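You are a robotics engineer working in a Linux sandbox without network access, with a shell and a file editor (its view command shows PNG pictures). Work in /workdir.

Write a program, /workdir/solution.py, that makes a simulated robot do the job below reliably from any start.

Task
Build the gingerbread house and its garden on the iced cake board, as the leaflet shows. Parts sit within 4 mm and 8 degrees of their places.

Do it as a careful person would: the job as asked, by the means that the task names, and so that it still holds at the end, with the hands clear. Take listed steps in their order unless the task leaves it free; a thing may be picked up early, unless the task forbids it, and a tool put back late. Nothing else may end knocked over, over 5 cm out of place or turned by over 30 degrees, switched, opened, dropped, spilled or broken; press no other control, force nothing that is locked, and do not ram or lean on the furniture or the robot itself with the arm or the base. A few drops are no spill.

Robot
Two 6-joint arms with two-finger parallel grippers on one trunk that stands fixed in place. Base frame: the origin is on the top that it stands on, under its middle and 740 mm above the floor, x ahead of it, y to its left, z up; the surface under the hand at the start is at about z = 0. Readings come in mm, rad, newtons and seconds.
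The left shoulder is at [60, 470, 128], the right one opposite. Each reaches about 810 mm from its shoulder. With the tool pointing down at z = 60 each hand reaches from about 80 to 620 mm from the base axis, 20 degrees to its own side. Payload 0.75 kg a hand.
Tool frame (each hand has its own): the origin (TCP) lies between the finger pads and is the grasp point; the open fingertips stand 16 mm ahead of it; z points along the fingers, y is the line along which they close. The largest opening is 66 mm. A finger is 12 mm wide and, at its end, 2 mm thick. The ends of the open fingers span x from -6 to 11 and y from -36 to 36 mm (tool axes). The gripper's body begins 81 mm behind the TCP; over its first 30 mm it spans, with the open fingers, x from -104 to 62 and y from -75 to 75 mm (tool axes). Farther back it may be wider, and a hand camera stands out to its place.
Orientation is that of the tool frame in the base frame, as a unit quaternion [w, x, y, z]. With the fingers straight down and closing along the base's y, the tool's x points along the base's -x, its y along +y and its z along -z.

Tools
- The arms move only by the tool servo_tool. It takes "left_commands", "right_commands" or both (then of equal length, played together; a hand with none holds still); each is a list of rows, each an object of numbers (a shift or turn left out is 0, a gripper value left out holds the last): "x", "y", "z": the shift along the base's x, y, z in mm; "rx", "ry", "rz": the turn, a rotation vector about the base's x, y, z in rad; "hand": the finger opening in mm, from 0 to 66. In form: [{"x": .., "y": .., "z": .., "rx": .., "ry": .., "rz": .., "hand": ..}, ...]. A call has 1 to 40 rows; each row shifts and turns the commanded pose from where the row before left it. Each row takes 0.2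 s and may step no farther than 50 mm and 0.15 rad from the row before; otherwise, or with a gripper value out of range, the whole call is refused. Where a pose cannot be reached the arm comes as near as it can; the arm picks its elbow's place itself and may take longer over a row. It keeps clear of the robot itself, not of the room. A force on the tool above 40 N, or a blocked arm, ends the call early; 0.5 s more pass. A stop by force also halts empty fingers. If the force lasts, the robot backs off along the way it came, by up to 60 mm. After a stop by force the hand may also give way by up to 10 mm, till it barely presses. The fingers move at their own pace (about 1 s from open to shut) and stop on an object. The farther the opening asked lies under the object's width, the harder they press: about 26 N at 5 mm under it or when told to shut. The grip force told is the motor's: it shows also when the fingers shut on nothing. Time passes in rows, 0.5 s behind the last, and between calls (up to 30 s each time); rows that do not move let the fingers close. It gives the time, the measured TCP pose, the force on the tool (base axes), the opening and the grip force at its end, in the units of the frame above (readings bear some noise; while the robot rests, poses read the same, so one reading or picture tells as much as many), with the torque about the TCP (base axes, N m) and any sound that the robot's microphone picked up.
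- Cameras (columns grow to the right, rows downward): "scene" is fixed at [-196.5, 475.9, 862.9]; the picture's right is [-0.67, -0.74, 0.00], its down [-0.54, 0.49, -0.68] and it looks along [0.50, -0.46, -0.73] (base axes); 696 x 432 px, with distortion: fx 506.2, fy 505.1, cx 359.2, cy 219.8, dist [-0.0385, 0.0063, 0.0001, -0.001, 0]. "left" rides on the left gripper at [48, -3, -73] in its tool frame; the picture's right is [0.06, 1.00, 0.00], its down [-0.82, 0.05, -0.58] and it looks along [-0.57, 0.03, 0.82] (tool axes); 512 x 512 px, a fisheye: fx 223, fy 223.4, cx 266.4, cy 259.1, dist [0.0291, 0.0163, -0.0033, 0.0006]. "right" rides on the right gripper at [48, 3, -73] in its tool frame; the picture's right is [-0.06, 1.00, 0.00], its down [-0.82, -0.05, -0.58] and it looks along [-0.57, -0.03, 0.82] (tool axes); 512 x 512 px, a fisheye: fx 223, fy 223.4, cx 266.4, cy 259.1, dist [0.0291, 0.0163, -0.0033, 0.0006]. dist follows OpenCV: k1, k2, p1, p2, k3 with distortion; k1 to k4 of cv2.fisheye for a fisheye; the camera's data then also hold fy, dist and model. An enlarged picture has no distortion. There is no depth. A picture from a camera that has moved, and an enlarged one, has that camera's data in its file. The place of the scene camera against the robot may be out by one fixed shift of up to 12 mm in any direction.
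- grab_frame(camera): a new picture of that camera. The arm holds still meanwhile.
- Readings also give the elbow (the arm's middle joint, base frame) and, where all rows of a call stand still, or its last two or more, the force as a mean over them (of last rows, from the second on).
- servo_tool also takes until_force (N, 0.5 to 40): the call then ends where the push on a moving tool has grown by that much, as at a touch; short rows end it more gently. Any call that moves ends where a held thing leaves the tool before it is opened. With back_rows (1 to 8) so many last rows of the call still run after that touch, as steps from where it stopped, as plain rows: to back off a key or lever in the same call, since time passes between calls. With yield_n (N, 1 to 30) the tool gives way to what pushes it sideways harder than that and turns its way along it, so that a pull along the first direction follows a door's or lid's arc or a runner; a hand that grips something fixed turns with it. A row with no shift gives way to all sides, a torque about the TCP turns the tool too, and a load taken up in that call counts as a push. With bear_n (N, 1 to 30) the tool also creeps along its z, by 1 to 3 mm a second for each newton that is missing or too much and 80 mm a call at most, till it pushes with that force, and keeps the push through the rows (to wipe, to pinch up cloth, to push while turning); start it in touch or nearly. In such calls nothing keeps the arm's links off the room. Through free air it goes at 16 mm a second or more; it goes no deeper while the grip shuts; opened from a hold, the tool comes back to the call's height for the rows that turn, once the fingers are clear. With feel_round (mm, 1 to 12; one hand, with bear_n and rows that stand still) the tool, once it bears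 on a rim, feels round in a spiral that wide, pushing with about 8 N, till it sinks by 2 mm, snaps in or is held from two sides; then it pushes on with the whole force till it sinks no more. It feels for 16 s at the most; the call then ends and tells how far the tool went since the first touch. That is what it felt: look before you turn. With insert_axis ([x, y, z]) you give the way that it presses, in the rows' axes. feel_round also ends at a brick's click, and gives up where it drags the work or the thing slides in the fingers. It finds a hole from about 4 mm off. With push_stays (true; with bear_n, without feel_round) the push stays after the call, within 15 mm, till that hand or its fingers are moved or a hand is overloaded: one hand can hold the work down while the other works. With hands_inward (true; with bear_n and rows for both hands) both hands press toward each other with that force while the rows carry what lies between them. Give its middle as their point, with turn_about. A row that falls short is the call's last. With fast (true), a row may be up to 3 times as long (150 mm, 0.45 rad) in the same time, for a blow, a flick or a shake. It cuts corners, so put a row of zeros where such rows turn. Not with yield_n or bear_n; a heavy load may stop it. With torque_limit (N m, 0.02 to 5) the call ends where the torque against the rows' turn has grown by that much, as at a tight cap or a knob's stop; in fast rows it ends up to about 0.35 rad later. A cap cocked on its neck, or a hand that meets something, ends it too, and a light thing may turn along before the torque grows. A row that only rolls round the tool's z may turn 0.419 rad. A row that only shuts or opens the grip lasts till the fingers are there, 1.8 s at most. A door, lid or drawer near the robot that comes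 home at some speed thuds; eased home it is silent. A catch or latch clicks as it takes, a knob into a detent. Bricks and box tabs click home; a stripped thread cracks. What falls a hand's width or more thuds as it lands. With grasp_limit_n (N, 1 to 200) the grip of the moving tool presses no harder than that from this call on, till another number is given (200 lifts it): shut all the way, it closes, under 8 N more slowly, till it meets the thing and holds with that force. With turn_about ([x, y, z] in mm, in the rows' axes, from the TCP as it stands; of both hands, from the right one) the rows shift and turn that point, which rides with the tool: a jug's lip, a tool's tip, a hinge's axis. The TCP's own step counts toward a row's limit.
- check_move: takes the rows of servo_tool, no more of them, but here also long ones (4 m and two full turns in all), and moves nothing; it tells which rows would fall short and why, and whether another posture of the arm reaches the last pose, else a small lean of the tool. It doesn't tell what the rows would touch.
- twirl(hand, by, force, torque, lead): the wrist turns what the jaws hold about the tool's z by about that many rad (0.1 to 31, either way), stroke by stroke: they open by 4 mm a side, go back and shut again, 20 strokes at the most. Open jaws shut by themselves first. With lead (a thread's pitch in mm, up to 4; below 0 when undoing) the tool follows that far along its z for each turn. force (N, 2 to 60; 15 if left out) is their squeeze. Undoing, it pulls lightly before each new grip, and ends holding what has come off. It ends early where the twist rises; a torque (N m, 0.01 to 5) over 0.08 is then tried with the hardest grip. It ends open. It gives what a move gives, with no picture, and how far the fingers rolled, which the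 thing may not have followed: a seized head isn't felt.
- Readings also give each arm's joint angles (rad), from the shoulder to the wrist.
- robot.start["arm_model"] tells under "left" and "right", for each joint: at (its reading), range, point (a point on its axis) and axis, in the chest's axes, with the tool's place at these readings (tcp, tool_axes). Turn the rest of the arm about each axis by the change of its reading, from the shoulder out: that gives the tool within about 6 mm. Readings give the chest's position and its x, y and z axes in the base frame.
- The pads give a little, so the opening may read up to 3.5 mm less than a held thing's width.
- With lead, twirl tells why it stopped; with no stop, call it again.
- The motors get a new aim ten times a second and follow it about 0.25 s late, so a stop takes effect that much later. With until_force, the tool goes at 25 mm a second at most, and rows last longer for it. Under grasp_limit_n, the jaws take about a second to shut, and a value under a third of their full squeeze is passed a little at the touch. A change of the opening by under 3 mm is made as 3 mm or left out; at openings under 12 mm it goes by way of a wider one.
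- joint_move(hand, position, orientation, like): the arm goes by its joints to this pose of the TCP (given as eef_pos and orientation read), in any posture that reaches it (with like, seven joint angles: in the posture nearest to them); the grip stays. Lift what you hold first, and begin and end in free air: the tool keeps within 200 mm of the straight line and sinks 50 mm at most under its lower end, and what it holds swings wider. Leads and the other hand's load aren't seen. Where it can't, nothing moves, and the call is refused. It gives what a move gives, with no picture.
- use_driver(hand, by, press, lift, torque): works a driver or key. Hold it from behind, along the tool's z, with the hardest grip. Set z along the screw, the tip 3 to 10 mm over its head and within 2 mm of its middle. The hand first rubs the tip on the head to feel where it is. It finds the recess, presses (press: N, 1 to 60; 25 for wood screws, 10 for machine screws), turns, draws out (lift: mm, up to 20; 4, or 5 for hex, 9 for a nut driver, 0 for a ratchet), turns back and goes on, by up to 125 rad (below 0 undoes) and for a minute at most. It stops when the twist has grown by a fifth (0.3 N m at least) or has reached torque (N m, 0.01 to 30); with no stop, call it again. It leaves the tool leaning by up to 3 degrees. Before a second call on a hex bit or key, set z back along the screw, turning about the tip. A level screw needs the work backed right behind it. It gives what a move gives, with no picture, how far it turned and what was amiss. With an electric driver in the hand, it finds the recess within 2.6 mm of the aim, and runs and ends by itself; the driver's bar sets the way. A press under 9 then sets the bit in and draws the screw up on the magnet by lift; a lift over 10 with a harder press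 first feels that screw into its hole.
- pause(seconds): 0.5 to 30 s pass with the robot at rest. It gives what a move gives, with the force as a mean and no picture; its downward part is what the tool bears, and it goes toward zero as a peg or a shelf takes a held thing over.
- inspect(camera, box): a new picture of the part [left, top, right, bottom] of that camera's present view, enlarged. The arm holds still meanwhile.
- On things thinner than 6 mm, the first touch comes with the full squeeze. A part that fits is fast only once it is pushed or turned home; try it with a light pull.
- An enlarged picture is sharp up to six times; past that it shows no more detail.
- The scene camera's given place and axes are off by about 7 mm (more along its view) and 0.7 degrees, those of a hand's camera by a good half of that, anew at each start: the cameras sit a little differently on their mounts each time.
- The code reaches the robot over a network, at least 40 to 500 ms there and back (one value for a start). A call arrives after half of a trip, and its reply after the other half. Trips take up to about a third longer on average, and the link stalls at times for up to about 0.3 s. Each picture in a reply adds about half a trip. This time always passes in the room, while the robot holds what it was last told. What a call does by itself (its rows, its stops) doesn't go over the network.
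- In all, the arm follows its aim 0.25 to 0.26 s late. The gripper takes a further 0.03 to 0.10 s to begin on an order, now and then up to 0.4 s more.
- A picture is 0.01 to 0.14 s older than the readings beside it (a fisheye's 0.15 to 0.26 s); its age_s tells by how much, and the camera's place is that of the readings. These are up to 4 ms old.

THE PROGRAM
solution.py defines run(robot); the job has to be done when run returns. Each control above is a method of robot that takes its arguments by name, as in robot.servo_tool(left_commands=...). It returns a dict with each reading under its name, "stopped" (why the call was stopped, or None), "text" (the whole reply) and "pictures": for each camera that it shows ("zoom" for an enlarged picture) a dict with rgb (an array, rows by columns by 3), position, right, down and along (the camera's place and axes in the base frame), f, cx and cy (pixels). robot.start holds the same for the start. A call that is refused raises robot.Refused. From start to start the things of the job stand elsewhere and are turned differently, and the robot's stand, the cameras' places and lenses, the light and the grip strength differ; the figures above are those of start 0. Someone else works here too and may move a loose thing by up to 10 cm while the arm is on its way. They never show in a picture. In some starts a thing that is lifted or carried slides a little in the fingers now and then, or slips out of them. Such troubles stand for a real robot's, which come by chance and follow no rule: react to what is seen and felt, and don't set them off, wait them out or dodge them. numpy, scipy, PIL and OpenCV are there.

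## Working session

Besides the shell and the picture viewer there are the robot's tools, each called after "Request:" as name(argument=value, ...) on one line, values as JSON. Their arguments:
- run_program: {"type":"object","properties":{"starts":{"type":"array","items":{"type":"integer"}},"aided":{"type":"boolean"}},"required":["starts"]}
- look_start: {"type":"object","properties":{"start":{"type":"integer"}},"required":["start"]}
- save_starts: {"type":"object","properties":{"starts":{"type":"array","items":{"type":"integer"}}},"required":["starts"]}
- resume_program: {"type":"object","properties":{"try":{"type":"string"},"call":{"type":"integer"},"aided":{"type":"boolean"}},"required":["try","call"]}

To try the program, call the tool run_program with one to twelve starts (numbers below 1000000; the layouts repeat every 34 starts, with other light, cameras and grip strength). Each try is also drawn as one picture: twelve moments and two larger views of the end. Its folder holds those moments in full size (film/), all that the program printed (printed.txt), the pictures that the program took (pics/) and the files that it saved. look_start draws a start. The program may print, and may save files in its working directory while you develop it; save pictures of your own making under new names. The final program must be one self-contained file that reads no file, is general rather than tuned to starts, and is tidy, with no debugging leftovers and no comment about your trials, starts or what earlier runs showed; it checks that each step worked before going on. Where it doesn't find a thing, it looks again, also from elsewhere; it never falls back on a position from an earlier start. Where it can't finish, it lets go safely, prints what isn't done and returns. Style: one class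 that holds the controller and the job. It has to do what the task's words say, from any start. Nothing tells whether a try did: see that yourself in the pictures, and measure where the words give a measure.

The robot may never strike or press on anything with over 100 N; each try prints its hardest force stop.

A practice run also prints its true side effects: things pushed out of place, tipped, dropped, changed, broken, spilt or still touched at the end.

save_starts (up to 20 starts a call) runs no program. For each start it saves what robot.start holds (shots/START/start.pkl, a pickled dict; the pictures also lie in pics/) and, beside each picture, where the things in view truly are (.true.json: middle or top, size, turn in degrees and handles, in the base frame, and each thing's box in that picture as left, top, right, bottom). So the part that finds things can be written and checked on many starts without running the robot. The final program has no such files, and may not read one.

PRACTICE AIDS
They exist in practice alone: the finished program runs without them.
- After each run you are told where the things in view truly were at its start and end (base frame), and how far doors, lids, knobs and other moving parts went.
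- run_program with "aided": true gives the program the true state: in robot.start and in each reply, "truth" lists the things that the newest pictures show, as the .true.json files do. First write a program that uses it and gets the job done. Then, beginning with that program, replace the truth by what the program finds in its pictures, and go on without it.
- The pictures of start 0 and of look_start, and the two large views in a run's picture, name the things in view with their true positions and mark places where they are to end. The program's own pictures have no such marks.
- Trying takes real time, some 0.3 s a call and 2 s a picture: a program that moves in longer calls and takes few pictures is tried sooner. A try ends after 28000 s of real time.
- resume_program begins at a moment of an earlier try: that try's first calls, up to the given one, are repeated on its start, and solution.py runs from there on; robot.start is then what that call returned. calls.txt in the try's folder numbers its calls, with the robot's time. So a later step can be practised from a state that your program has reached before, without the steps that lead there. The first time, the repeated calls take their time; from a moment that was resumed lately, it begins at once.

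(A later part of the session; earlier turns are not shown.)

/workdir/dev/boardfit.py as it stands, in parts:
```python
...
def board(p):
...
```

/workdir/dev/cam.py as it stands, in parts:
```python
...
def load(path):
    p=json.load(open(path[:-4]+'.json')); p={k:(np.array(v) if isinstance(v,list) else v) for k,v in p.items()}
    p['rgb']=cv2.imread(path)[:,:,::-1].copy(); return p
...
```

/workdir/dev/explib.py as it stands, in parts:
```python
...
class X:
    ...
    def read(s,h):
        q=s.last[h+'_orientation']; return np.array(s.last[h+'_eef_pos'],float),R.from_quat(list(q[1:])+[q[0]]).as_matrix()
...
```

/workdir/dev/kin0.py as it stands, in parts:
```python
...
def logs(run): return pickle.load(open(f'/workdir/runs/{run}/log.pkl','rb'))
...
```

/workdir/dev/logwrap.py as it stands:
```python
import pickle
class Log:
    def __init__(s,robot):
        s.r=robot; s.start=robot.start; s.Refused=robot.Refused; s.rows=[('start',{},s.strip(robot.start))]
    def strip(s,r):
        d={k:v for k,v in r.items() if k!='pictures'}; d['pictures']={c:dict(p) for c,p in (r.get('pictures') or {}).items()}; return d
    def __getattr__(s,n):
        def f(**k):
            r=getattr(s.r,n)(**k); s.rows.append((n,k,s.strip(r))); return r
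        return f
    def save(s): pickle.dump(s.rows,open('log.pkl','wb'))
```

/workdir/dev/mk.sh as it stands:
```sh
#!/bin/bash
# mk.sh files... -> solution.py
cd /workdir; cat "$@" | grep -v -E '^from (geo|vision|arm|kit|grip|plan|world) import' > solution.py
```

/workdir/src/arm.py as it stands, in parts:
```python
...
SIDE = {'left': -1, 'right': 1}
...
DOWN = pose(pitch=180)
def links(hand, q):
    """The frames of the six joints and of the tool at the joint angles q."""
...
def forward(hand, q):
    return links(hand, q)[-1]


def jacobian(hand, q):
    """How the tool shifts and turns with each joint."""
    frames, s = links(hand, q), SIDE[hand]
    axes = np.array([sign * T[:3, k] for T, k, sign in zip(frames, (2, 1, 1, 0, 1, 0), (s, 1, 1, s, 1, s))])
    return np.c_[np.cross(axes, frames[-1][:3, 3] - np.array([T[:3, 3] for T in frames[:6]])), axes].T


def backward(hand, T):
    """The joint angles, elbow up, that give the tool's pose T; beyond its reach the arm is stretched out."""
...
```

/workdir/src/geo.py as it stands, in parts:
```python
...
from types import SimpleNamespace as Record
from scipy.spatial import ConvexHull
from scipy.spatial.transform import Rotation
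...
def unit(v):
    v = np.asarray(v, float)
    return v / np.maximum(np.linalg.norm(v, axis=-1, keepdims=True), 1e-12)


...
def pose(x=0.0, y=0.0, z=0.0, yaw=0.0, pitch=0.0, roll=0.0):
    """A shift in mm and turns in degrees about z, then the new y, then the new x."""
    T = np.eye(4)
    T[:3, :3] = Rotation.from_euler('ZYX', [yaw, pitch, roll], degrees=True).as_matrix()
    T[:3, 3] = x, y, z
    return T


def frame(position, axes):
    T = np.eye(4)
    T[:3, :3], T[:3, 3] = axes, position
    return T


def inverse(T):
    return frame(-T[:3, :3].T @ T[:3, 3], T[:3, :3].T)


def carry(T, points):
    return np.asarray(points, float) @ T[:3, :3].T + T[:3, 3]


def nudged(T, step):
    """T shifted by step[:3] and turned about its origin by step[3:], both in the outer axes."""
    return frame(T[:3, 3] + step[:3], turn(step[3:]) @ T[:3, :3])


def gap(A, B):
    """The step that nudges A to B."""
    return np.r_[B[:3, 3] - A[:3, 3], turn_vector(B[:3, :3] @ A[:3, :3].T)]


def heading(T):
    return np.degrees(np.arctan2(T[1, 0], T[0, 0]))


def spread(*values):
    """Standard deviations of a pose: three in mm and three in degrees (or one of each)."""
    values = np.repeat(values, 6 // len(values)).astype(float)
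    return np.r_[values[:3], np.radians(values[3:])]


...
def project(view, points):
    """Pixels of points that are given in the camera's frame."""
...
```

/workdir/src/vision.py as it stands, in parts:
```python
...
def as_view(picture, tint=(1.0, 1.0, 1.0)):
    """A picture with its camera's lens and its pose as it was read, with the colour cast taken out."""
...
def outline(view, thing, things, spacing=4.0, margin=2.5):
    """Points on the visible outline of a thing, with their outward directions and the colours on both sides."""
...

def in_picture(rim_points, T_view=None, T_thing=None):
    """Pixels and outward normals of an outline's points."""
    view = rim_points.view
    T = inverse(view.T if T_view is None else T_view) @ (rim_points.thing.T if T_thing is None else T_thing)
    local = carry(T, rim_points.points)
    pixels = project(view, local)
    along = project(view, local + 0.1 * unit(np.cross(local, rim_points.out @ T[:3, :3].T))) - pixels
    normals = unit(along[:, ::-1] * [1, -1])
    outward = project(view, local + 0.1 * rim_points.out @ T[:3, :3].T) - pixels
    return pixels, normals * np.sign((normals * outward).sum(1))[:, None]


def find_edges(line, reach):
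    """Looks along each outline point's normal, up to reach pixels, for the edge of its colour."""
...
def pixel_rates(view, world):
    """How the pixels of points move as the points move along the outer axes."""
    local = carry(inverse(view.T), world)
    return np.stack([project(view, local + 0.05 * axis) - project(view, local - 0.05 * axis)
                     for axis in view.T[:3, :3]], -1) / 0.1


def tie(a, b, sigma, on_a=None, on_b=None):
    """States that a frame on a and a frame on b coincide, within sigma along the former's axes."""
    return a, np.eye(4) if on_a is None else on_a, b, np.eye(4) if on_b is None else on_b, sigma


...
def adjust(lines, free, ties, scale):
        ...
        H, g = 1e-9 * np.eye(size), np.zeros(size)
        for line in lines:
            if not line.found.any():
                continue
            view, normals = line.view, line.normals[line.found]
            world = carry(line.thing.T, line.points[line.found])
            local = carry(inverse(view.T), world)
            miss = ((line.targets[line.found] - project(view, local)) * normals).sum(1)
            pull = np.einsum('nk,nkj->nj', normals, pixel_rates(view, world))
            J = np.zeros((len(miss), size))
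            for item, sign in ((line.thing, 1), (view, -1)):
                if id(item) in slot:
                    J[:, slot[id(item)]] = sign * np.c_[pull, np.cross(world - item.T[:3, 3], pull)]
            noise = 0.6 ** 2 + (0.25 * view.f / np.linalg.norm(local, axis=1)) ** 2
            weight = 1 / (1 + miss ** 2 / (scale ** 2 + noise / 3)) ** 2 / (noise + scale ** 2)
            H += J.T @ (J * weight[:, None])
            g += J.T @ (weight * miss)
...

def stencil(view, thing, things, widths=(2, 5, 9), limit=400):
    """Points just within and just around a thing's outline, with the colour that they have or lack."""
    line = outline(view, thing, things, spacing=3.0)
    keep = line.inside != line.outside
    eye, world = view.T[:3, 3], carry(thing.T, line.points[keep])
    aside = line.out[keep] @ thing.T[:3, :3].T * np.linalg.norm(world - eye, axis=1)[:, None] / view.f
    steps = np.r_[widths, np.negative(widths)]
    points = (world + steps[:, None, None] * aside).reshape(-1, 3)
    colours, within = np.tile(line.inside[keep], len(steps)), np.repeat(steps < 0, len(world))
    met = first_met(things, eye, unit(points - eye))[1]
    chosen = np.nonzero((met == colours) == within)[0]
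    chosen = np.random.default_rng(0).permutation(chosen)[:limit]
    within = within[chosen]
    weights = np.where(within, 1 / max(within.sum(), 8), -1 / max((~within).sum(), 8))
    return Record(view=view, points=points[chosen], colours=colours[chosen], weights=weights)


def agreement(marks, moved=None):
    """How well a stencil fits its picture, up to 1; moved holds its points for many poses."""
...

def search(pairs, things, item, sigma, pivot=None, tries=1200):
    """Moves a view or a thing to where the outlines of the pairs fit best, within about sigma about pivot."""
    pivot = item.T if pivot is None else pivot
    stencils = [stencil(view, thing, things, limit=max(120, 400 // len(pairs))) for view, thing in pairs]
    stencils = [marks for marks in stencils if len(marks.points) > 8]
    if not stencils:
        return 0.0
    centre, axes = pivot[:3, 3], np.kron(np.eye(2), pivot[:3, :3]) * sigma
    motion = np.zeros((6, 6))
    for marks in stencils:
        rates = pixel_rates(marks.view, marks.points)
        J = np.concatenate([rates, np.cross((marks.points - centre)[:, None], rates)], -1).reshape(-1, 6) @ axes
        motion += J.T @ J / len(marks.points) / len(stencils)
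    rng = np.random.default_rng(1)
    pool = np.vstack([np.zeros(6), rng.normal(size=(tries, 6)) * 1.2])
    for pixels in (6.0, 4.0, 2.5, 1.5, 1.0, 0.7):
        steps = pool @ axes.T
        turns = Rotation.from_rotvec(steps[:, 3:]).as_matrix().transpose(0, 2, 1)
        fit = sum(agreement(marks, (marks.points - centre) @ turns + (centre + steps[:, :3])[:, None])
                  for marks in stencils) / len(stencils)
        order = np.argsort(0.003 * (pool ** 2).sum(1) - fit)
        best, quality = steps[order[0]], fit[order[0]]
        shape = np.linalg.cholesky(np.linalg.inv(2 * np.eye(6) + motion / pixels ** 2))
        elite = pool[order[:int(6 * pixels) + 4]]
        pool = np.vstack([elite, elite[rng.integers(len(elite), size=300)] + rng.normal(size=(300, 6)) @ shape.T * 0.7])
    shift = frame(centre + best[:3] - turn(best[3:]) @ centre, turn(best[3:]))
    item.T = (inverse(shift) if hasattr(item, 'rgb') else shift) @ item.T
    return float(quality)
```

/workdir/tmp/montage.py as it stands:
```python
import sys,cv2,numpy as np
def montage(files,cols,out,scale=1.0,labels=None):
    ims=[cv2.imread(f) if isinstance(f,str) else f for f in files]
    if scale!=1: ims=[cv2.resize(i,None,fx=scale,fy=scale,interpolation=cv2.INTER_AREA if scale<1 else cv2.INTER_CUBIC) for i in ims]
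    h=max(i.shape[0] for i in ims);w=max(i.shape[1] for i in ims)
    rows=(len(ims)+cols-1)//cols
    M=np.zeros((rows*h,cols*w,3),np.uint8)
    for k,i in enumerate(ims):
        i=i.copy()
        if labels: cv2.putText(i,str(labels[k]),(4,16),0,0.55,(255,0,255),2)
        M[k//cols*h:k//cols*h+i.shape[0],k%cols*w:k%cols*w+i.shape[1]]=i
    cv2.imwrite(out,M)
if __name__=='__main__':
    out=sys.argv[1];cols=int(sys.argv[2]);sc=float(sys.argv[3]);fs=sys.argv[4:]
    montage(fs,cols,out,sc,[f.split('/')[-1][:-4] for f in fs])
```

View /workdir/tmp/a.png

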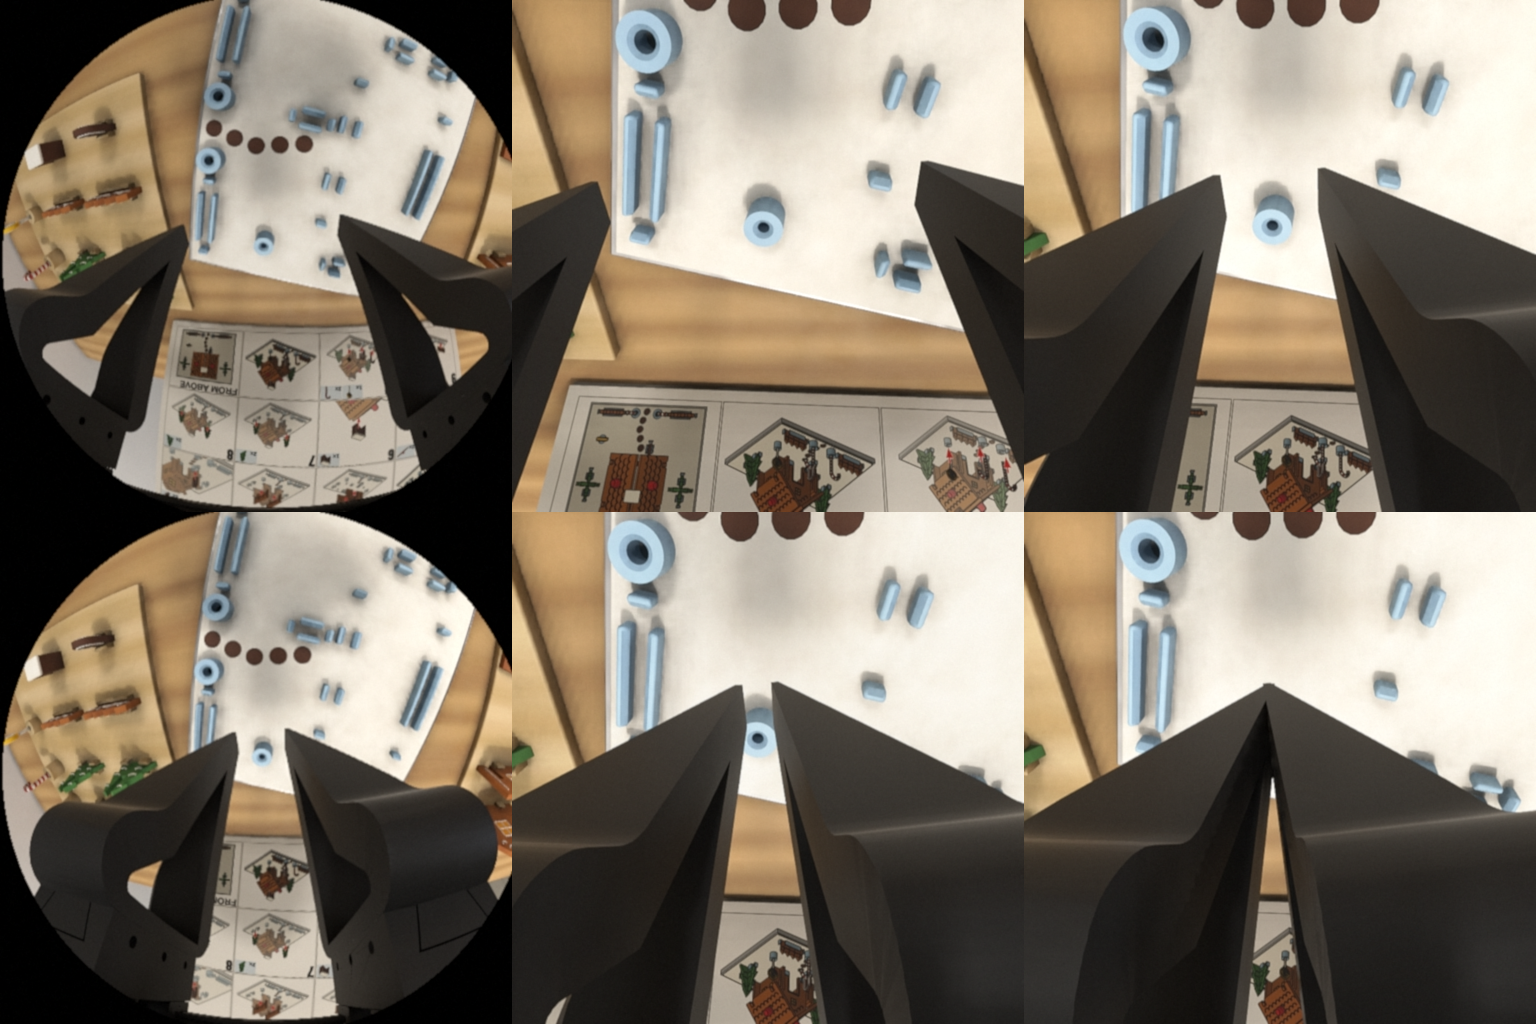

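```bash
cd /workdir; cat > dev/explib2.py <<'EOF'
def qp(r,h):
    q=r[h+'_orientation']; return frame(r[h+'_eef_pos'],Rotation.from_quat(list(q[1:])+[q[0]]).as_matrix())
KEYS=('x','y','z','rx','ry','rz')
class X:
    def __init__(s,robot):
        s.r=robot; s.cmd={}
        for h in SIDE:
            r=robot.start; s.last=robot.joint_move(hand=h,position=r[h+'_eef_pos'],orientation=r[h+'_orientation'],like=r[h+'_joint angles']); s.cmd[h]=qp(r,h)
    def ok(s,h,T):
        q=backward(h,T); d=np.degrees(q)
        good=np.linalg.norm(gap(forward(h,q),T)[:3])<.01 and d[2]>25 and 15<d[4]<120 and abs(d[5])<170 and abs(d[3])<140 and -470+(300*np.sin(q[1])-25)*np.sin(q[0])-40*abs(np.cos(q[0]))>-560
        return good
    def rows(s,h,T):
        a,b=backward(h,s.cmd[h]),backward(h,T); n=1
        while True:
            P=[s.cmd[h]]+[forward(h,a+(b-a)*k/n) for k in range(1,n+1)]; G=np.array([gap(x,y) for x,y in zip(P,P[1:])])
            if np.linalg.norm(G[:,:3],axis=1).max()<40 and np.linalg.norm(G[:,3:],axis=1).max()<.14: return [dict(zip(KEYS,map(float,g))) for g in G]
            n+=1
    def move(s,h,T,hand=None,hold=1):
        if not s.ok(h,T): print('skip',h,np.degrees(backward(h,T)).round()); return False
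        rows=s.rows(h,T)+[{}]*hold
        if hand is not None: rows[0]['hand']=hand
        for k in range(0,len(rows),40): s.last=s.r.servo_tool(**{h+'_commands':rows[k:k+40]})
        s.cmd[h]=T
        for l in s.last['text'].split('\n'):
            if any(w in l for w in ('reach','stopped','leant','short')): print(l)
        return True
def aimed(cam,target,up=0,spin=0):
    cam=np.array(cam,float); d=np.array(target,float)-cam
    yaw=np.degrees(np.arctan2(d[1],d[0])); pitch=np.degrees(np.arctan2(np.hypot(d[0],d[1]),-d[2]))
    return pose(*cam,yaw,-pitch)@pose(yaw=spin)@pose(pitch=35-up)@DOWN@pose(-48,0,73)
def run(robot):
    robot=Log(robot)
    try: job(robot)
    finally: robot.save()
EOF
cat > dev/exp_two.py <<'EOF'
def job(robot):
    x=X(robot); B=np.array([t for t in robot.start['truth'] if 'board' in t['name']][0]['centre'])*[1,1,0]
    home={h:pose(300,-330*SIDE[h],290)@DOWN for h in SIDE}
    for h in SIDE: x.move(h,home[h])
    for h,s in SIDE.items():
        for dx,dy,z,yaw,tilt in ((0,110,170,0,0),(0,90,120,90,0),(30,90,130,-80,0),(-20,80,120,-175,0),(-60,90,150,40,25),(20,120,150,30,-20)):
            if x.move(h,pose(*(B+[dx,-s*dy,z]),s*(yaw+50))@pose(pitch=-tilt)@DOWN if abs(yaw)<170 else pose(*(B+[dx,-s*dy,z]),s*(-95))@DOWN,hold=2):
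                robot.grab_frame(camera=h); robot.inspect(camera=h,box=[156,100,376,320])
        x.move(h,home[h])
    P=np.array([290,70,190.])
    for k,cam in enumerate(([290,-170,260],[150,-110,230])):
        x.move('right',aimed(cam,P+[0,0,50],12))
        for yaw,w in ((0,66),(-45,66),(-90,66),(-135,66),(-180,66),(-180,20),(-90,20),(0,20),(60,20))[:9 if k==0 else 3]:
            x.move('left',pose(*P,yaw)@DOWN,hand=w,hold=4); robot.grab_frame(camera='right'); robot.inspect(camera='right',box=[126,60,406,340])
    x.move('right',home['right'])
    for tilt in (45,30):
        T=lambda h,d: pose(290,-SIDE[h]*d/2,190,SIDE[h]*90)@pose(pitch=-tilt)@DOWN@pose(yaw=180)
        T=lambda h,d: pose(290,-SIDE[h]*d/2,190,SIDE[h]*90)@pose(pitch=-tilt)@DOWN@pose(yaw=0)
        for flip in (0,):
            for h in SIDE: print(np.degrees(backward(h,T(h,60))).round()); x.move(h,T(h,160),hand=24)
            x.move('left',T('left',0))
            rows=[dict(y=10.)]*9
            r=robot.check_move(right_commands=rows); print(r['text'][-700:])
            robot.grab_frame(camera='right')
            x.move('right',T('right',160)@pose(0,0,0))
    for h in SIDE: x.move(h,T(h,260))
EOF
dev/mk.sh src/geo.py src/arm.py dev/logwrap.py dev/explib2.py dev/exp_two.py; python -c "import solution"
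```

```text
(no output)
```

Request:
run_program(starts=[3], aided=true)

```text
start 3: the program ran to its end; ended at 130 s after 95 calls; force stops 0; side effects: none; picture: runs/008_start3/film.png
truly, at the start (base frame, mm): iced cake board middle [302.0, 8.0, 15.0], turned -86.0 degrees; doorway gable middle [433.0, 395.0, 64.0], turned -90.0 degrees; gingerbread wall middle [368.0, 396.0, 40.0], turned -90.0 degrees; gingerbread roof middle [253.0, 397.0, 22.0], turned -90.0 degrees; window gable middle [432.0, 251.0, 64.0], turned -90.0 degrees; gingerbread wall middle [367.0, 252.0, 40.0], turned -90.0 degrees; gingerbread roof middle [254.0, 239.0, 22.0], turned -27.0 degrees; split-top tree biscuit middle [360.0, -205.0, 41.0], turned -90.0 degrees; pointed tree biscuit middle [425.0, -205.0, 46.0], turned -90.0 degrees; gingerbread fence middle [285.0, -208.0, 27.0], turned -90.0 degrees; candy cane middle [360.0, -397.0, 46.0], turned -90.0 degrees; split-top tree biscuit middle [360.0, -295.0, 41.0], turned -90.0 degrees; pointed tree biscuit middle [425.0, -295.0, 46.0], turned -90.0 degrees; gingerbread fence middle [285.0, -303.0, 27.0], turned -90.0 degrees; candy cane middle [425.0, -397.0, 46.0], turned -90.0 degrees; chocolate door biscuit middle [215.0, -205.0, 32.0], turned -90.0 degrees
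truly, at the end (base frame, mm): iced cake board middle [302.0, 8.0, 15.0], turned -86.0 degrees; doorway gable middle [433.0, 395.0, 64.0], turned -90.0 degrees; gingerbread wall middle [368.0, 396.0, 40.0], turned -90.0 degrees; gingerbread roof middle [253.0, 397.0, 22.0], turned -90.0 degrees; window gable middle [432.0, 251.0, 64.0], turned -90.0 degrees; gingerbread wall middle [367.0, 252.0, 40.0], turned -90.0 degrees; gingerbread roof middle [254.0, 239.0, 22.0], turned -27.0 degrees; split-top tree biscuit middle [360.0, -205.0, 41.0], turned -90.0 degrees; pointed tree biscuit middle [425.0, -205.0, 46.0], turned -90.0 degrees; gingerbread fence middle [285.0, -208.0, 27.0], turned -90.0 degrees; candy cane middle [360.0, -397.0, 46.0], turned -90.0 degrees; split-top tree biscuit middle [360.0, -295.0, 41.0], turned -90.0 degrees; pointed tree biscuit middle [425.0, -295.0, 46.0], turned -90.0 degrees; gingerbread fence middle [285.0, -303.0, 27.0], turned -90.0 degrees; candy cane middle [425.0, -397.0, 46.0], turned -90.0 degrees; chocolate door biscuit middle [215.0, -205.0, 32.0], turned -90.0 degrees
[ 52.   6. 101.  40.  42. -61.]
[ 52.   6. 101.  40.  42. -61.]
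every row is in reach
[ 56.  11.  89.  20.  57. -41.]
[ 56.  11.  89.  20.  57. -41.]
right hand would fall short: row 8, 9 (row 8: the arm would meet the other arm; short by 10.0 mm and 0.0 rad; no clear posture reaches the last pose from here; it does with the tool turned by [0.192, 0.157, 0.087] rad about the base axes)
```

```bash
cd /workdir/dev; cat > t.py <<'EOF'
from kin3 import *
L=logs('008_start3')
idx=[i for i,(n,k,r) in enumerate(L) if n=='inspect']; print(idx,[i for i,(n,k,r) in enumerate(L) if n=='grab_frame'][-2:])
ims=[L[i][2]['pictures']['zoom']['rgb'][:,:,::-1] for i in idx[-12:]]
ims=[ims[k] for k in (0,1,2,4,6,9)]
montage(ims,3,'../tmp/a.png')
EOF
python t.py
```

```text
[7, 10, 13, 16, 19, 22, 26, 29, 32, 35, 38, 41, 46, 49, 52, 55, 58, 61, 64, 67, 70, 74, 77, 80] [86, 92]
```

View /workdir/tmp/a.png

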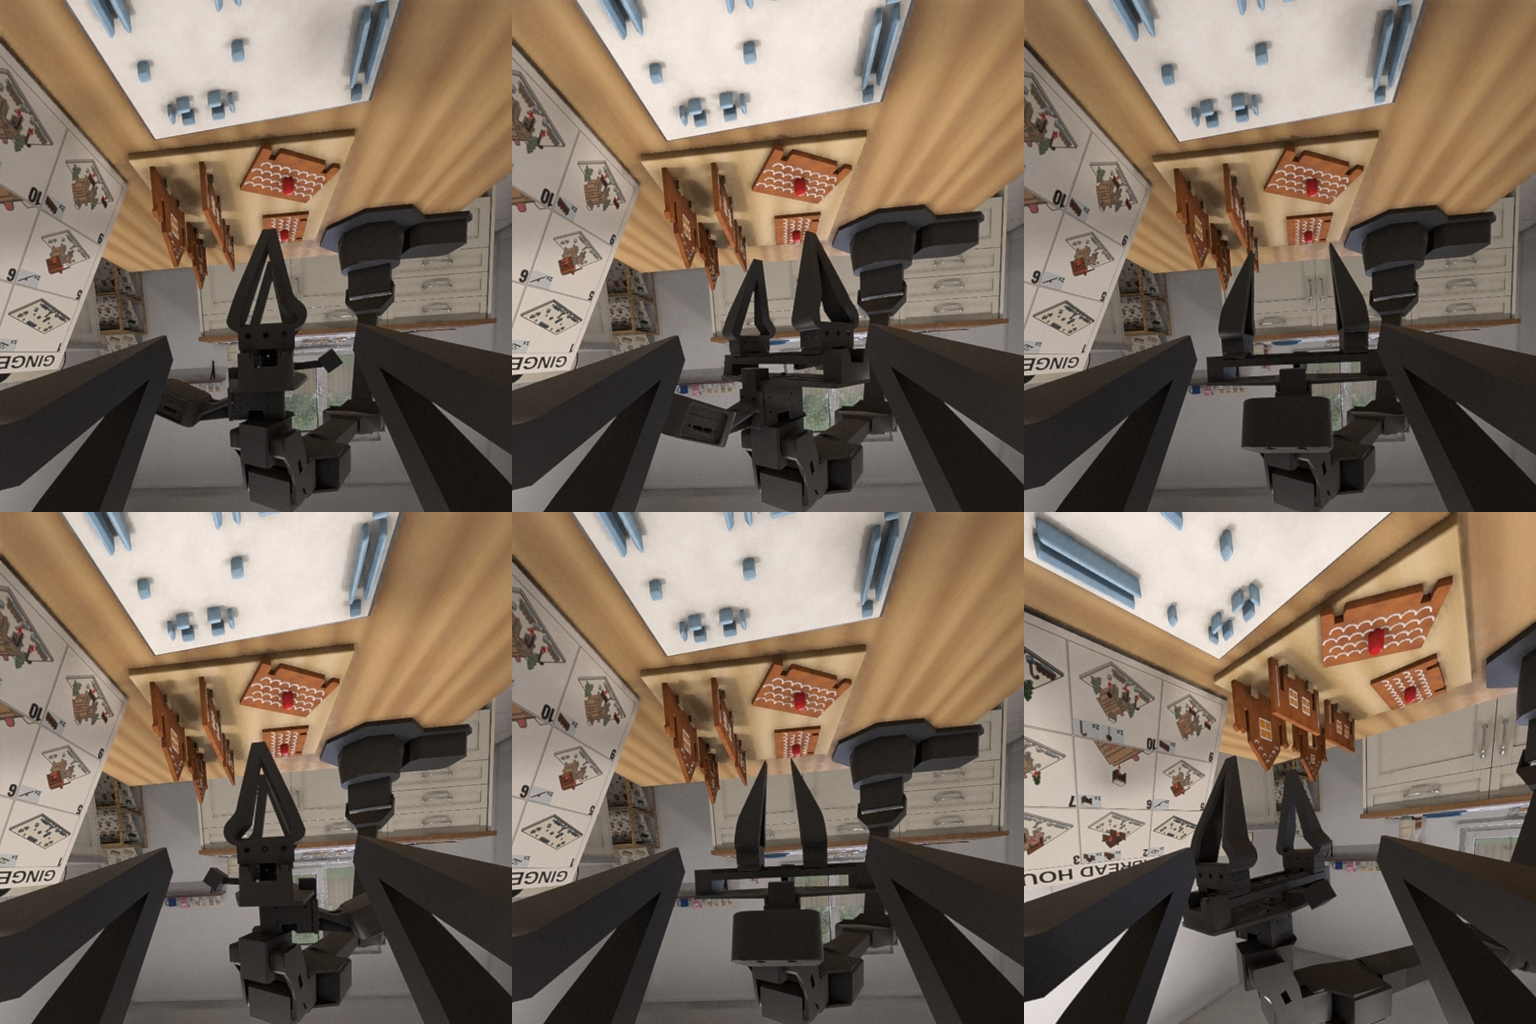

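```bash
cd /workdir
python - <<'EOF'
s=open('src/vision.py').read()
s=s[:s.index('def tie(')]+s[s.index('def stencil('):s.index('def search(')]
s=s.replace('''def in_picture(rim_points, T_view=None, T_thing=None):
    """Pixels and outward normals of an outline's points."""
    view = rim_points.view
    T = inverse(view.T if T_view is None else T_view) @ (rim_points.thing.T if T_thing is None else T_thing)
    local = carry(T, rim_points.points)
    pixels = project(view, local)
    along = project(view, local + 0.1 * unit(np.cross(local, rim_points.out @ T[:3, :3].T))) - pixels
    normals = unit(along[:, ::-1] * [1, -1])
    outward = project(view, local + 0.1 * rim_points.out @ T[:3, :3].T) - pixels
''','''def in_picture(line):
    """Pixels and outward normals of an outline's points."""
    view = line.view
    T = inverse(view.T) @ line.thing.T
    local = carry(T, line.points)
    pixels = project(view, local)
    along = project(view, local + 0.1 * unit(np.cross(local, line.out @ T[:3, :3].T))) - pixels
    normals = unit(along[:, ::-1] * [1, -1])
    outward = project(view, local + 0.1 * line.out @ T[:3, :3].T) - pixels
''')
open('dev/vision_old.py','w').write(open('src/vision.py').read())
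open('src/vision.py','w').write(s.rstrip()+'\n')
EOF
cat > src/world.py <<'EOF'
from vision import *
from arm import *

# ---------------------------------------------------------------- what the robot believes
# Arms, cameras and things form a tree of frames. One Kalman filter holds the errors of all of them.


def add_node(belief, parent, local, sigma=None, **more):
    """A new frame at local on its parent; with sigma, its pose is among the unknowns."""
    item = Record(parent=parent, local=local, slot=None, **more)
    if sigma is not None:
        item.slot = slice(len(belief.P), len(belief.P) + len(sigma))
        belief.P = block_diag(belief.P, np.diag(sigma ** 2))
    belief.nodes.append(item)
    settle(belief)
    return item


def about(rates, lever):
    """Shifts and turns of a rigid body, taken at a point that lies lever away."""
    return np.vstack([rates[:3] + np.cross(rates[3:].T, lever).T, rates[3:]])


def settle(belief):
    """Works out each frame's pose T, and the rates at which it moves with the unknowns."""
    def depth(item):
        return 0 if item.parent is None else 1 + depth(item.parent)

    for item in sorted(belief.nodes, key=depth):
        item.rates = np.zeros((6, len(belief.P)))
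        if hasattr(item, 'q'):
            shares = error_shares(item.hand, item.q)
            q = item.q + shares @ item.local
            item.T, item.rates[:, item.slot] = forward(item.hand, q), jacobian(item.hand, q) @ shares
            continue
        base = np.eye(4) if item.parent is None else item.parent.T
        item.T = base @ item.local
        if item.parent is not None:
            item.rates = about(item.parent.rates, item.T[:3, 3] - base[:3, 3])
        if item.slot is not None:
            item.rates[:3, item.slot][:, :3] = item.rates[3:, item.slot][:, 3:] = base[:3, :3]
    for view in belief.views:
        view.T = view.camera.T


def shift(belief, step):
    for item in belief.nodes:
        if item.slot is not None:
            item.local = item.local + step[item.slot] if hasattr(item, 'q') else nudged(item.local, step[item.slot])
    settle(belief)


def loosen(belief, item, sigma, axes=np.eye(3), keep=1.0, pivot=(0, 0, 0)):
    """Adds doubt about a frame's pose along the given axes of its parent, with turns about pivot on the frame."""
    belief.P[item.slot] *= keep
    belief.P[:, item.slot] *= keep
    root = about(np.kron(np.eye(2), axes) * sigma, -item.local[:3, :3] @ pivot)
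    belief.P[item.slot, item.slot] += root @ root.T


def reparent(belief, item, parent):
    """Hangs a frame on another parent, where it is; the doubt about it goes along."""
    base = np.eye(4) if parent is None else parent.T
    own = item.rates - (0 if parent is None else about(parent.rates, item.T[:3, 3] - base[:3, 3]))
    change = np.eye(len(belief.P))
    change[item.slot] = np.kron(np.eye(2), base[:3, :3].T) @ own
    belief.P = change @ belief.P @ change.T
    item.parent, item.local = parent, inverse(base) @ item.T
    loosen(belief, item, spread(0.05, 0.05))
    settle(belief)


def relative_rates(view, thing, point):
    """How a thing moves against a camera with the unknowns, as a shift of point and a turn about it."""
    return about(thing.rates, point - thing.T[:3, 3]) - about(view.camera.rates, point - view.T[:3, 3])


def search(belief, pairs, things, tries=1200):
    """The likely change of the unknowns at which the (view, thing) pairs' outlines fit best, and that fit."""
    stencils = [(stencil(view, thing, things, limit=max(120, 400 // len(pairs))), thing) for view, thing in pairs]
    stencils = [(marks, thing, marks.points.mean(0)) for marks, thing in stencils if len(marks.points) > 12]
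    if not stencils:
        return np.zeros(len(belief.P)), 0.0
    rates = [relative_rates(marks.view, thing, centre) for marks, thing, centre in stencils]
    motion = 0
    for (marks, _, centre), rate in zip(stencils, rates):
        moves = pixel_rates(marks.view, marks.points)
        J = np.concatenate([moves, np.cross((marks.points - centre)[:, None], moves)], -1).reshape(-1, 6)
        motion = motion + rate.T @ (J.T @ J) @ rate / len(marks.points) / len(stencils)
    root = np.linalg.cholesky(belief.P + 1e-12 * np.eye(len(belief.P)))
    sizes, ways = np.linalg.eigh(root.T @ motion @ root)
    sizes, ways = sizes[-6:].clip(0), root @ ways[:, -6:]
    rng = np.random.default_rng(1)
    pool = np.vstack([np.zeros(6), rng.normal(size=(int(np.clip(sizes.sum() * 6, 100, tries)), 6)) * 1.2])
    for pixels in (6.0, 4.0, 2.5, 1.5, 1.0, 0.7):
        fit = 0
        for (marks, _, centre), rate in zip(stencils, rates):
            steps = pool @ (rate @ ways).T
            turns = Rotation.from_rotvec(steps[:, 3:]).as_matrix().transpose(0, 2, 1)
            fit = fit + agreement(marks, (marks.points - centre) @ turns + (centre + steps[:, :3])[:, None])
        order = np.argsort(0.003 * (pool ** 2).sum(1) - fit / len(stencils))
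        best, quality = pool[order[0]], fit[order[0]] / len(stencils)
        elite = pool[order[:int(6 * pixels) + 4]]
        scatter = 0.7 * rng.normal(size=(200, 6)) / np.sqrt(2 + sizes / pixels ** 2)
        pool = np.vstack([elite, elite[rng.integers(len(elite), size=200)] + scatter])
    return ways @ best, float(quality)


def evidence(belief, lines, scale):
    """The normal equations of the edges found, with those that lie far off weighed down."""
    H, g = np.zeros_like(belief.P), np.zeros(len(belief.P))
    for line in lines:
        if line.found.any():
            view, normals = line.view, line.normals[line.found]
            points = carry(line.thing.T, line.points[line.found])
            local = carry(inverse(view.T), points)
            miss = ((line.targets[line.found] - project(view, local)) * normals).sum(1)
            pull = np.einsum('nk,nkj->nj', normals, pixel_rates(view, points))
            J = np.c_[pull, np.cross(points - line.thing.T[:3, 3], pull)]
            noise = 0.6 ** 2 + (0.25 * view.f / np.linalg.norm(local, axis=1)) ** 2
            weight = 1 / (1 + miss ** 2 / (scale ** 2 + noise / 3)) ** 2 / (noise + scale ** 2)
            rate = relative_rates(view, line.thing, line.thing.T[:3, 3])
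            H += rate.T @ (J.T @ (J * weight[:, None])) @ rate
            g += rate.T @ (J.T @ (weight * miss))
    return H, g


def refine(belief, pairs, things, moved, reaches=(5, 3, 2)):
    """Fits the unknowns, which have been moved from their prior, to the pairs' edges; gives the outlines."""
    for reach in reaches:
        lines = [find_edges(outline(view, thing, things), reach) for view, thing in pairs]
        for _ in range(3):
            H, g = evidence(belief, lines, reach / 4)
            after = np.linalg.solve(np.eye(len(g)) + belief.P @ H, belief.P)
            step = after @ (g + H @ moved) - moved
            shift(belief, step)
            moved = moved + step
    belief.P = (after + after.T) / 2
    return lines
EOF
sed -i 's/^from scipy.spatial import ConvexHull/from scipy.linalg import block_diag\nfrom scipy.spatial import ConvexHull/' src/geo.py
cat >> src/arm.py <<'EOF'


def loads(hand, q):
    """About how hard gravity turns each joint, in N m."""
    frames, s = links(hand, q), SIDE[hand]
    masses = np.array([0.8, 0.4, 0.45, 0.12, 0.65])
    centres = np.array([carry(frames[k], p) for k, p in (
        (1, (20, 0, 210)), (2, (100, 0, 0)), (3, (250, 0, 0)), (4, (45, 0, 10)), (6, (-15, 0, -100)))])
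    axes = [sign * T[:3, k] for T, k, sign in zip(frames, (2, 1, 1, 0, 1, 0), (s, 1, 1, s, 1, s))]
    return np.array([axes[j] @ np.cross(masses[max(j - 1, 0):] @ (centres[max(j - 1, 0):] - frames[j][:3, 3]),
                                        (0, 0, -9.81e-3)) for j in range(6)])


def error_shares(hand, q):
    """How the joints' true angles differ from their readings: by fixed offsets, and by giving under load."""
    return np.c_[np.eye(6), np.diag(loads(hand, q) - [0, 7, 5, 0, 0, 0])[:, 1:5]]
EOF
cat > dev/dv.py <<'EOF'
import sys,os,json,glob,time,pickle
sys.path[:0]=['/workdir/src','/workdir/tmp','/workdir/dev']
from world import *
from montage import montage
np.set_printoptions(precision=2,suppress=True,linewidth=170)
def qpose(r,h):
    q=r[h+'_orientation']; return frame(r[h+'_eef_pos'],Rotation.from_quat(list(q[1:])+[q[0]]).as_matrix())
def logs(run): return pickle.load(open(f'/workdir/runs/{run}/log.pkl','rb'))
def draw(view,lines,s=2,edges=True):
    im=cv2.resize(view.raw[:,:,::-1],None,fx=s,fy=s,interpolation=cv2.INTER_CUBIC)
    for l in lines:
        if l.view is not view or not len(l.points): continue
        px,n=in_picture(l)
        for k,p in enumerate(px):
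            ok=hasattr(l,'found') and l.found[k]
            q=tuple(np.round(((p+.5)*s-.5)*16).astype(int))
            if ok and edges: cv2.line(im,q,tuple(np.round(((l.targets[k]+.5)*s-.5)*16).astype(int)),(0,255,255),1,cv2.LINE_AA,4)
            cv2.circle(im,q,16,(0,200,0) if ok else (255,0,255),-1,cv2.LINE_AA,4)
    return im
def tint_of(pic):
    im=pic['rgb'][40:230,130:400].reshape(-1,3).astype(float); s=im.min(1); ok=(im.max(1)<252)&(s>120)&(im.max(1)/(s+1)<1.25)
    m=np.median(im[ok],0); return m/m[1]
EOF
cat > dev/ekf1.py <<'EOF'
from dv import *
from boardfit import board
P,_=pickle.load(open('../tmp/board.pkl','rb')); P.update(z0=14,bz=10.5)
def setup(L,sag=0.3,drift=(0.6,0.2)):
    b=Record(P=np.zeros((0,0)),nodes=[],views=[]); r=L[0][2]; b.hands={}; b.drift=spread(*drift)
    for h in SIDE:
        arm=add_node(b,None,np.zeros(10),np.radians([2.5]*6+[sag/3,sag,2*sag,2*sag]),hand=h,q=backward(h,qpose(r,h)))
        tool=add_node(b,arm,np.eye(4),b.drift); M=inverse(qpose(r,h))@as_view(r['pictures'][h]).read
        b.hands[h]=Record(arm=arm,tool=tool,M=M,camera=add_node(b,tool,M.copy(),spread(3,.3)))
    t=[x for x in r['truth'] if 'board' in x['name']][0]
    b.board=add_node(b,None,pose(*t['centre'][:2],0,t['yaw']),spread(10,10,1.5,.3,.3,3),body=board(P))
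    return b
def at(b,h,read):
    H=b.hands[h]; q=backward(h,read); a=np.exp(-np.linalg.norm(q-H.arm.q)/0.35); H.arm.q=q
    H.tool.local=nudged(np.eye(4),a*gap(np.eye(4),H.tool.local)); loosen(b,H.tool,b.drift*np.sqrt(1-a*a)+1e-6,keep=a); settle(b)
def view_of(b,h,pic,tint):
    v=as_view(pic,tint); v.camera=b.hands[h].camera; b.views=[v]; at(b,h,v.read@inverse(b.hands[h].M)); return v
if __name__=='__main__':
  for run in sys.argv[1:]:
    L=logs(run); b=setup(L); tint={}; ims=[]
    for i,(n,k,r) in enumerate(L):
        if n=='grab_frame' and (i>72 if run<'007' else i<43) and k['camera']!='scene':
            h=k['camera']; pic=r['pictures'][h]
            if h not in tint: tint[h]=tint_of(pic)
            v=view_of(b,h,pic,tint[h]); T0=b.hands[h].tool.T.copy(); t=time.time()
            x,qy=search(b,[(v,b.board)],[b.board])
            if qy<0.5: print(i,'bad',qy); continue
            shift(b,x); ls=refine(b,[(v,b.board)],[b.board],x); l=ls[0]; e=gap(T0,b.hands[h].tool.T)
            print(h[0],i,'q%.2f'%qy,len(l.found),l.found.sum(),'mad %.2f'%np.median(np.abs(l.offsets[l.found])),'inno',e[:3].round(1),np.degrees(e[3:]).round(1),'%.2fs'%(time.time()-t))
            if i in (95,105,117,127): ims.append(draw(v,ls,2)[100:700,150:900])
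    for h,H in b.hands.items(): print(h,np.degrees(H.arm.local),gap(H.M,H.camera.local)*[1,1,1,57,57,57])
    print(b.board.T[:3,3],heading(b.board.T))
    if ims: montage(ims,2,'../tmp/a.png')
EOF
cd dev; python ekf1.py 006_start19
```

```text
l 75 q0.77 122 107 mad 0.41 inno [ -0.8 -11.9   0.4] [ 1.9 -4.  -1.2] 0.15s
l 78 q0.82 124 110 mad 0.39 inno [-0.8 -1.3  1.6] [-0.1 -0.4  0. ] 0.06s
l 81 q0.82 131 114 mad 0.40 inno [-0.3 -0.3  0.7] [ 0.  -0.2 -0. ] 0.06s
l 84 q0.80 125 111 mad 0.42 inno [-0.2 -0.1  0.5] [ 0.  -0.1 -0. ] 0.06s
l 87 q0.85 131 113 mad 0.38 inno [-0.1 -0.1  0.2] [ 0.  -0.1 -0. ] 0.06s
l 91 q0.79 197 185 mad 0.43 inno [ 2.1 -0.  -5.6] [-0.4  0.9 -0.1] 0.06s
l 93 q0.89 162 152 mad 0.35 inno [-1.1 -0.4  0.9] [-0.3 -0.1  0.1] 0.06s
l 95 q0.90 122 110 mad 0.43 inno [ 3.2 -2.   2.4] [0.1 0.1 0.6] 0.06s
l 97 q0.92 251 231 mad 0.64 inno [ 4.7  0.3 -0.7] [-0.7 -0.1 -0.6] 0.07s
l 99 q0.86 261 246 mad 0.36 inno [-0.2 -1.4 -1.3] [-0.3  0.1  0.3] 0.07s
l 101 q0.80 240 202 mad 0.36 inno [-0.   0.6 -0.3] [0.1 0.2 0.1] 0.06s
l 103 q0.84 281 227 mad 0.43 inno [-0.1  0.9  0.2] [ 0.2 -0.  -0. ] 0.07s
l 105 q0.66 357 267 mad 0.49 inno [ 0.4  0.1 -0. ] [0.  0.3 0.7] 0.07s
l 107 q0.61 331 213 mad 0.37 inno [ 1.1  1.  -0.2] [ 0.  -0.3 -0. ] 0.07s
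l 109 q0.83 306 273 mad 0.48 inno [-0.  -0.5 -0.1] [-0.  -0.1  0.3] 0.07s
l 111 q0.61 350 232 mad 0.41 inno [-0.6  1.1  0. ] [0.  0.  0.3] 0.07s
l 113 q0.82 378 342 mad 0.42 inno [0.2 1.1 3.3] [-0.4 -0.1  0.1] 0.07s
l 115 q0.56 379 255 mad 1.63 inno [-4.  -3.9  0.4] [-0.   0.  -0.6] 0.07s
l 117 q0.79 389 330 mad 0.37 inno [ 1.3 -0.2  0.3] [-0.1  0.1  0.2] 0.07s
l 119 q0.78 16 13 mad 0.29 inno [-0.3  1.4  0. ] [ 0.3  0.1 -0.1] 0.03s
l 121 q0.52 8 4 mad 0.23 inno [-0.1  0.1  0.1] [ 0.  0. -0.] 0.03s
l 123 q0.61 29 18 mad 0.10 inno [-0.1  0.2  0.1] [ 0.1  0.1 -0. ] 0.04s
l 125 q0.87 257 236 mad 0.35 inno [-0.5 -0.4 -0.1] [-0.2  0.4  0.3] 0.06s
l 127 q0.65 205 136 mad 0.30 inno [-0.4  0.8  1.3] [-0.3  0.1  0.4] 0.06s
l 129 q0.81 261 210 mad 0.44 inno [ 0.2 -0.2  0. ] [-0.   0.1  0.1] 0.07s
l 131 q0.72 280 212 mad 0.47 inno [ 0.4 -0.1  0. ] [-0.2  0.   0.1] 0.07s
133 bad 0.47937400521163687
r 138 q0.85 653 531 mad 0.31 inno [ 1.5 -2.  -1.1] [-1.2 -0.3 -1.6] 0.15s
r 141 q0.77 652 490 mad 0.28 inno [ 0.2 -0.2  0.1] [ 0. -0. -0.] 0.09s
r 144 q0.73 652 486 mad 0.26 inno [ 0.2 -0.1 -0.1] [0. 0. 0.] 0.09s
r 147 q0.77 653 475 mad 0.26 inno [ 0.2 -0.1  0.2] [ 0. -0.  0.] 0.09s
r 150 q0.75 653 486 mad 0.25 inno [-0.  -0.1  0.1] [ 0. -0. -0.] 0.09s
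r 154 q0.84 637 533 mad 0.21 inno [-1.3  4.3 -0.7] [0.1 0.1 0.5] 0.09s
r 156 q0.83 614 531 mad 0.29 inno [ 2.4 -0.2 -0.4] [-0.1 -0.   0.2] 0.09s
r 158 q0.84 633 528 mad 0.25 inno [ 0.3  0.3 -0.6] [0.  0.1 0.1] 0.09s
r 160 q0.84 563 475 mad 0.24 inno [-1.  -1.7 -1. ] [-0.3 -0.2  0.1] 0.08s
r 162 q0.69 541 433 mad 0.25 inno [ 0.1 -0.   0.2] [-0.   0.1  0. ] 0.08s
r 164 q0.84 586 504 mad 0.26 inno [-0.1 -0.  -0. ] [ 0.1 -0.1  0. ] 0.08s
r 166 q0.82 551 468 mad 0.30 inno [ 0.2  0.1 -0.1] [ 0.1 -0.1  0. ] 0.08s
r 168 q0.87 564 504 mad 0.38 inno [-0.   0.   0.2] [ 0.1  0.1 -0.1] 0.08s
r 170 q0.88 629 557 mad 0.27 inno [-0.   0.5 -0.8] [-0.2  0.1 -0. ] 0.09s
r 172 q0.93 529 492 mad 0.26 inno [-1.  -1.  -1.1] [-0.2  0.1 -0. ] 0.08s
r 174 q0.86 641 572 mad 0.25 inno [ 0.2  0.3 -0. ] [-0.  0.  0.] 0.09s
r 176 q0.78 543 436 mad 0.22 inno [-0.1 -0.   0.2] [-0.2  0.1  0. ] 0.08s
r 178 q0.75 568 415 mad 0.32 inno [-0.7  0.1  1.6] [ 0.1 -0.  -0.2] 0.09s
r 180 q0.88 499 462 mad 0.26 inno [0.  0.1 0.3] [-0.  -0.2 -0.1] 0.08s
r 182 q0.78 576 472 mad 0.38 inno [ 0.5 -0.4 -0.2] [-0.1  0.1  0.1] 0.09s
r 184 q0.82 759 651 mad 0.25 inno [-0.2  0.2  0.1] [-0.1 -0.   0. ] 0.10s
r 186 q0.81 630 524 mad 0.23 inno [ 0.4 -0.4 -0.6] [-0.2  0.   0.1] 0.09s
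r 188 q0.78 613 469 mad 0.36 inno [-0.2 -0.2 -0.2] [-0.1 -0.1 -0.1] 0.09s
r 190 q0.82 751 644 mad 0.23 inno [0.5 0.5 0.2] [-0.   0.1  0. ] 0.09s
r 192 q0.82 604 521 mad 0.22 inno [ 0.1  0.  -0.3] [-0.2 -0.1 -0.1] 0.09s
r 194 q0.85 614 523 mad 0.26 inno [0.1 0.2 0. ] [-0.2  0.   0.1] 0.08s
r 196 q0.85 588 504 mad 0.26 inno [0.3 0.4 0.2] [-0.1 -0.1 -0.1] 0.09s
left [ 1.76  0.55 -0.75 -3.08 -2.27 -1.8  -0.06  0.53  0.2  -0.72] [ 0.2  -0.13  6.9   0.01  0.05  0.02]
right [-0.19  0.74 -0.25 -0.76  0.11  0.76 -0.03 -0.05 -0.13  0.21] [-4.06 -0.7  -1.05  0.05 -0.09  0.02]
[316.48 -53.49  -2.68] -91.03842712318357
```

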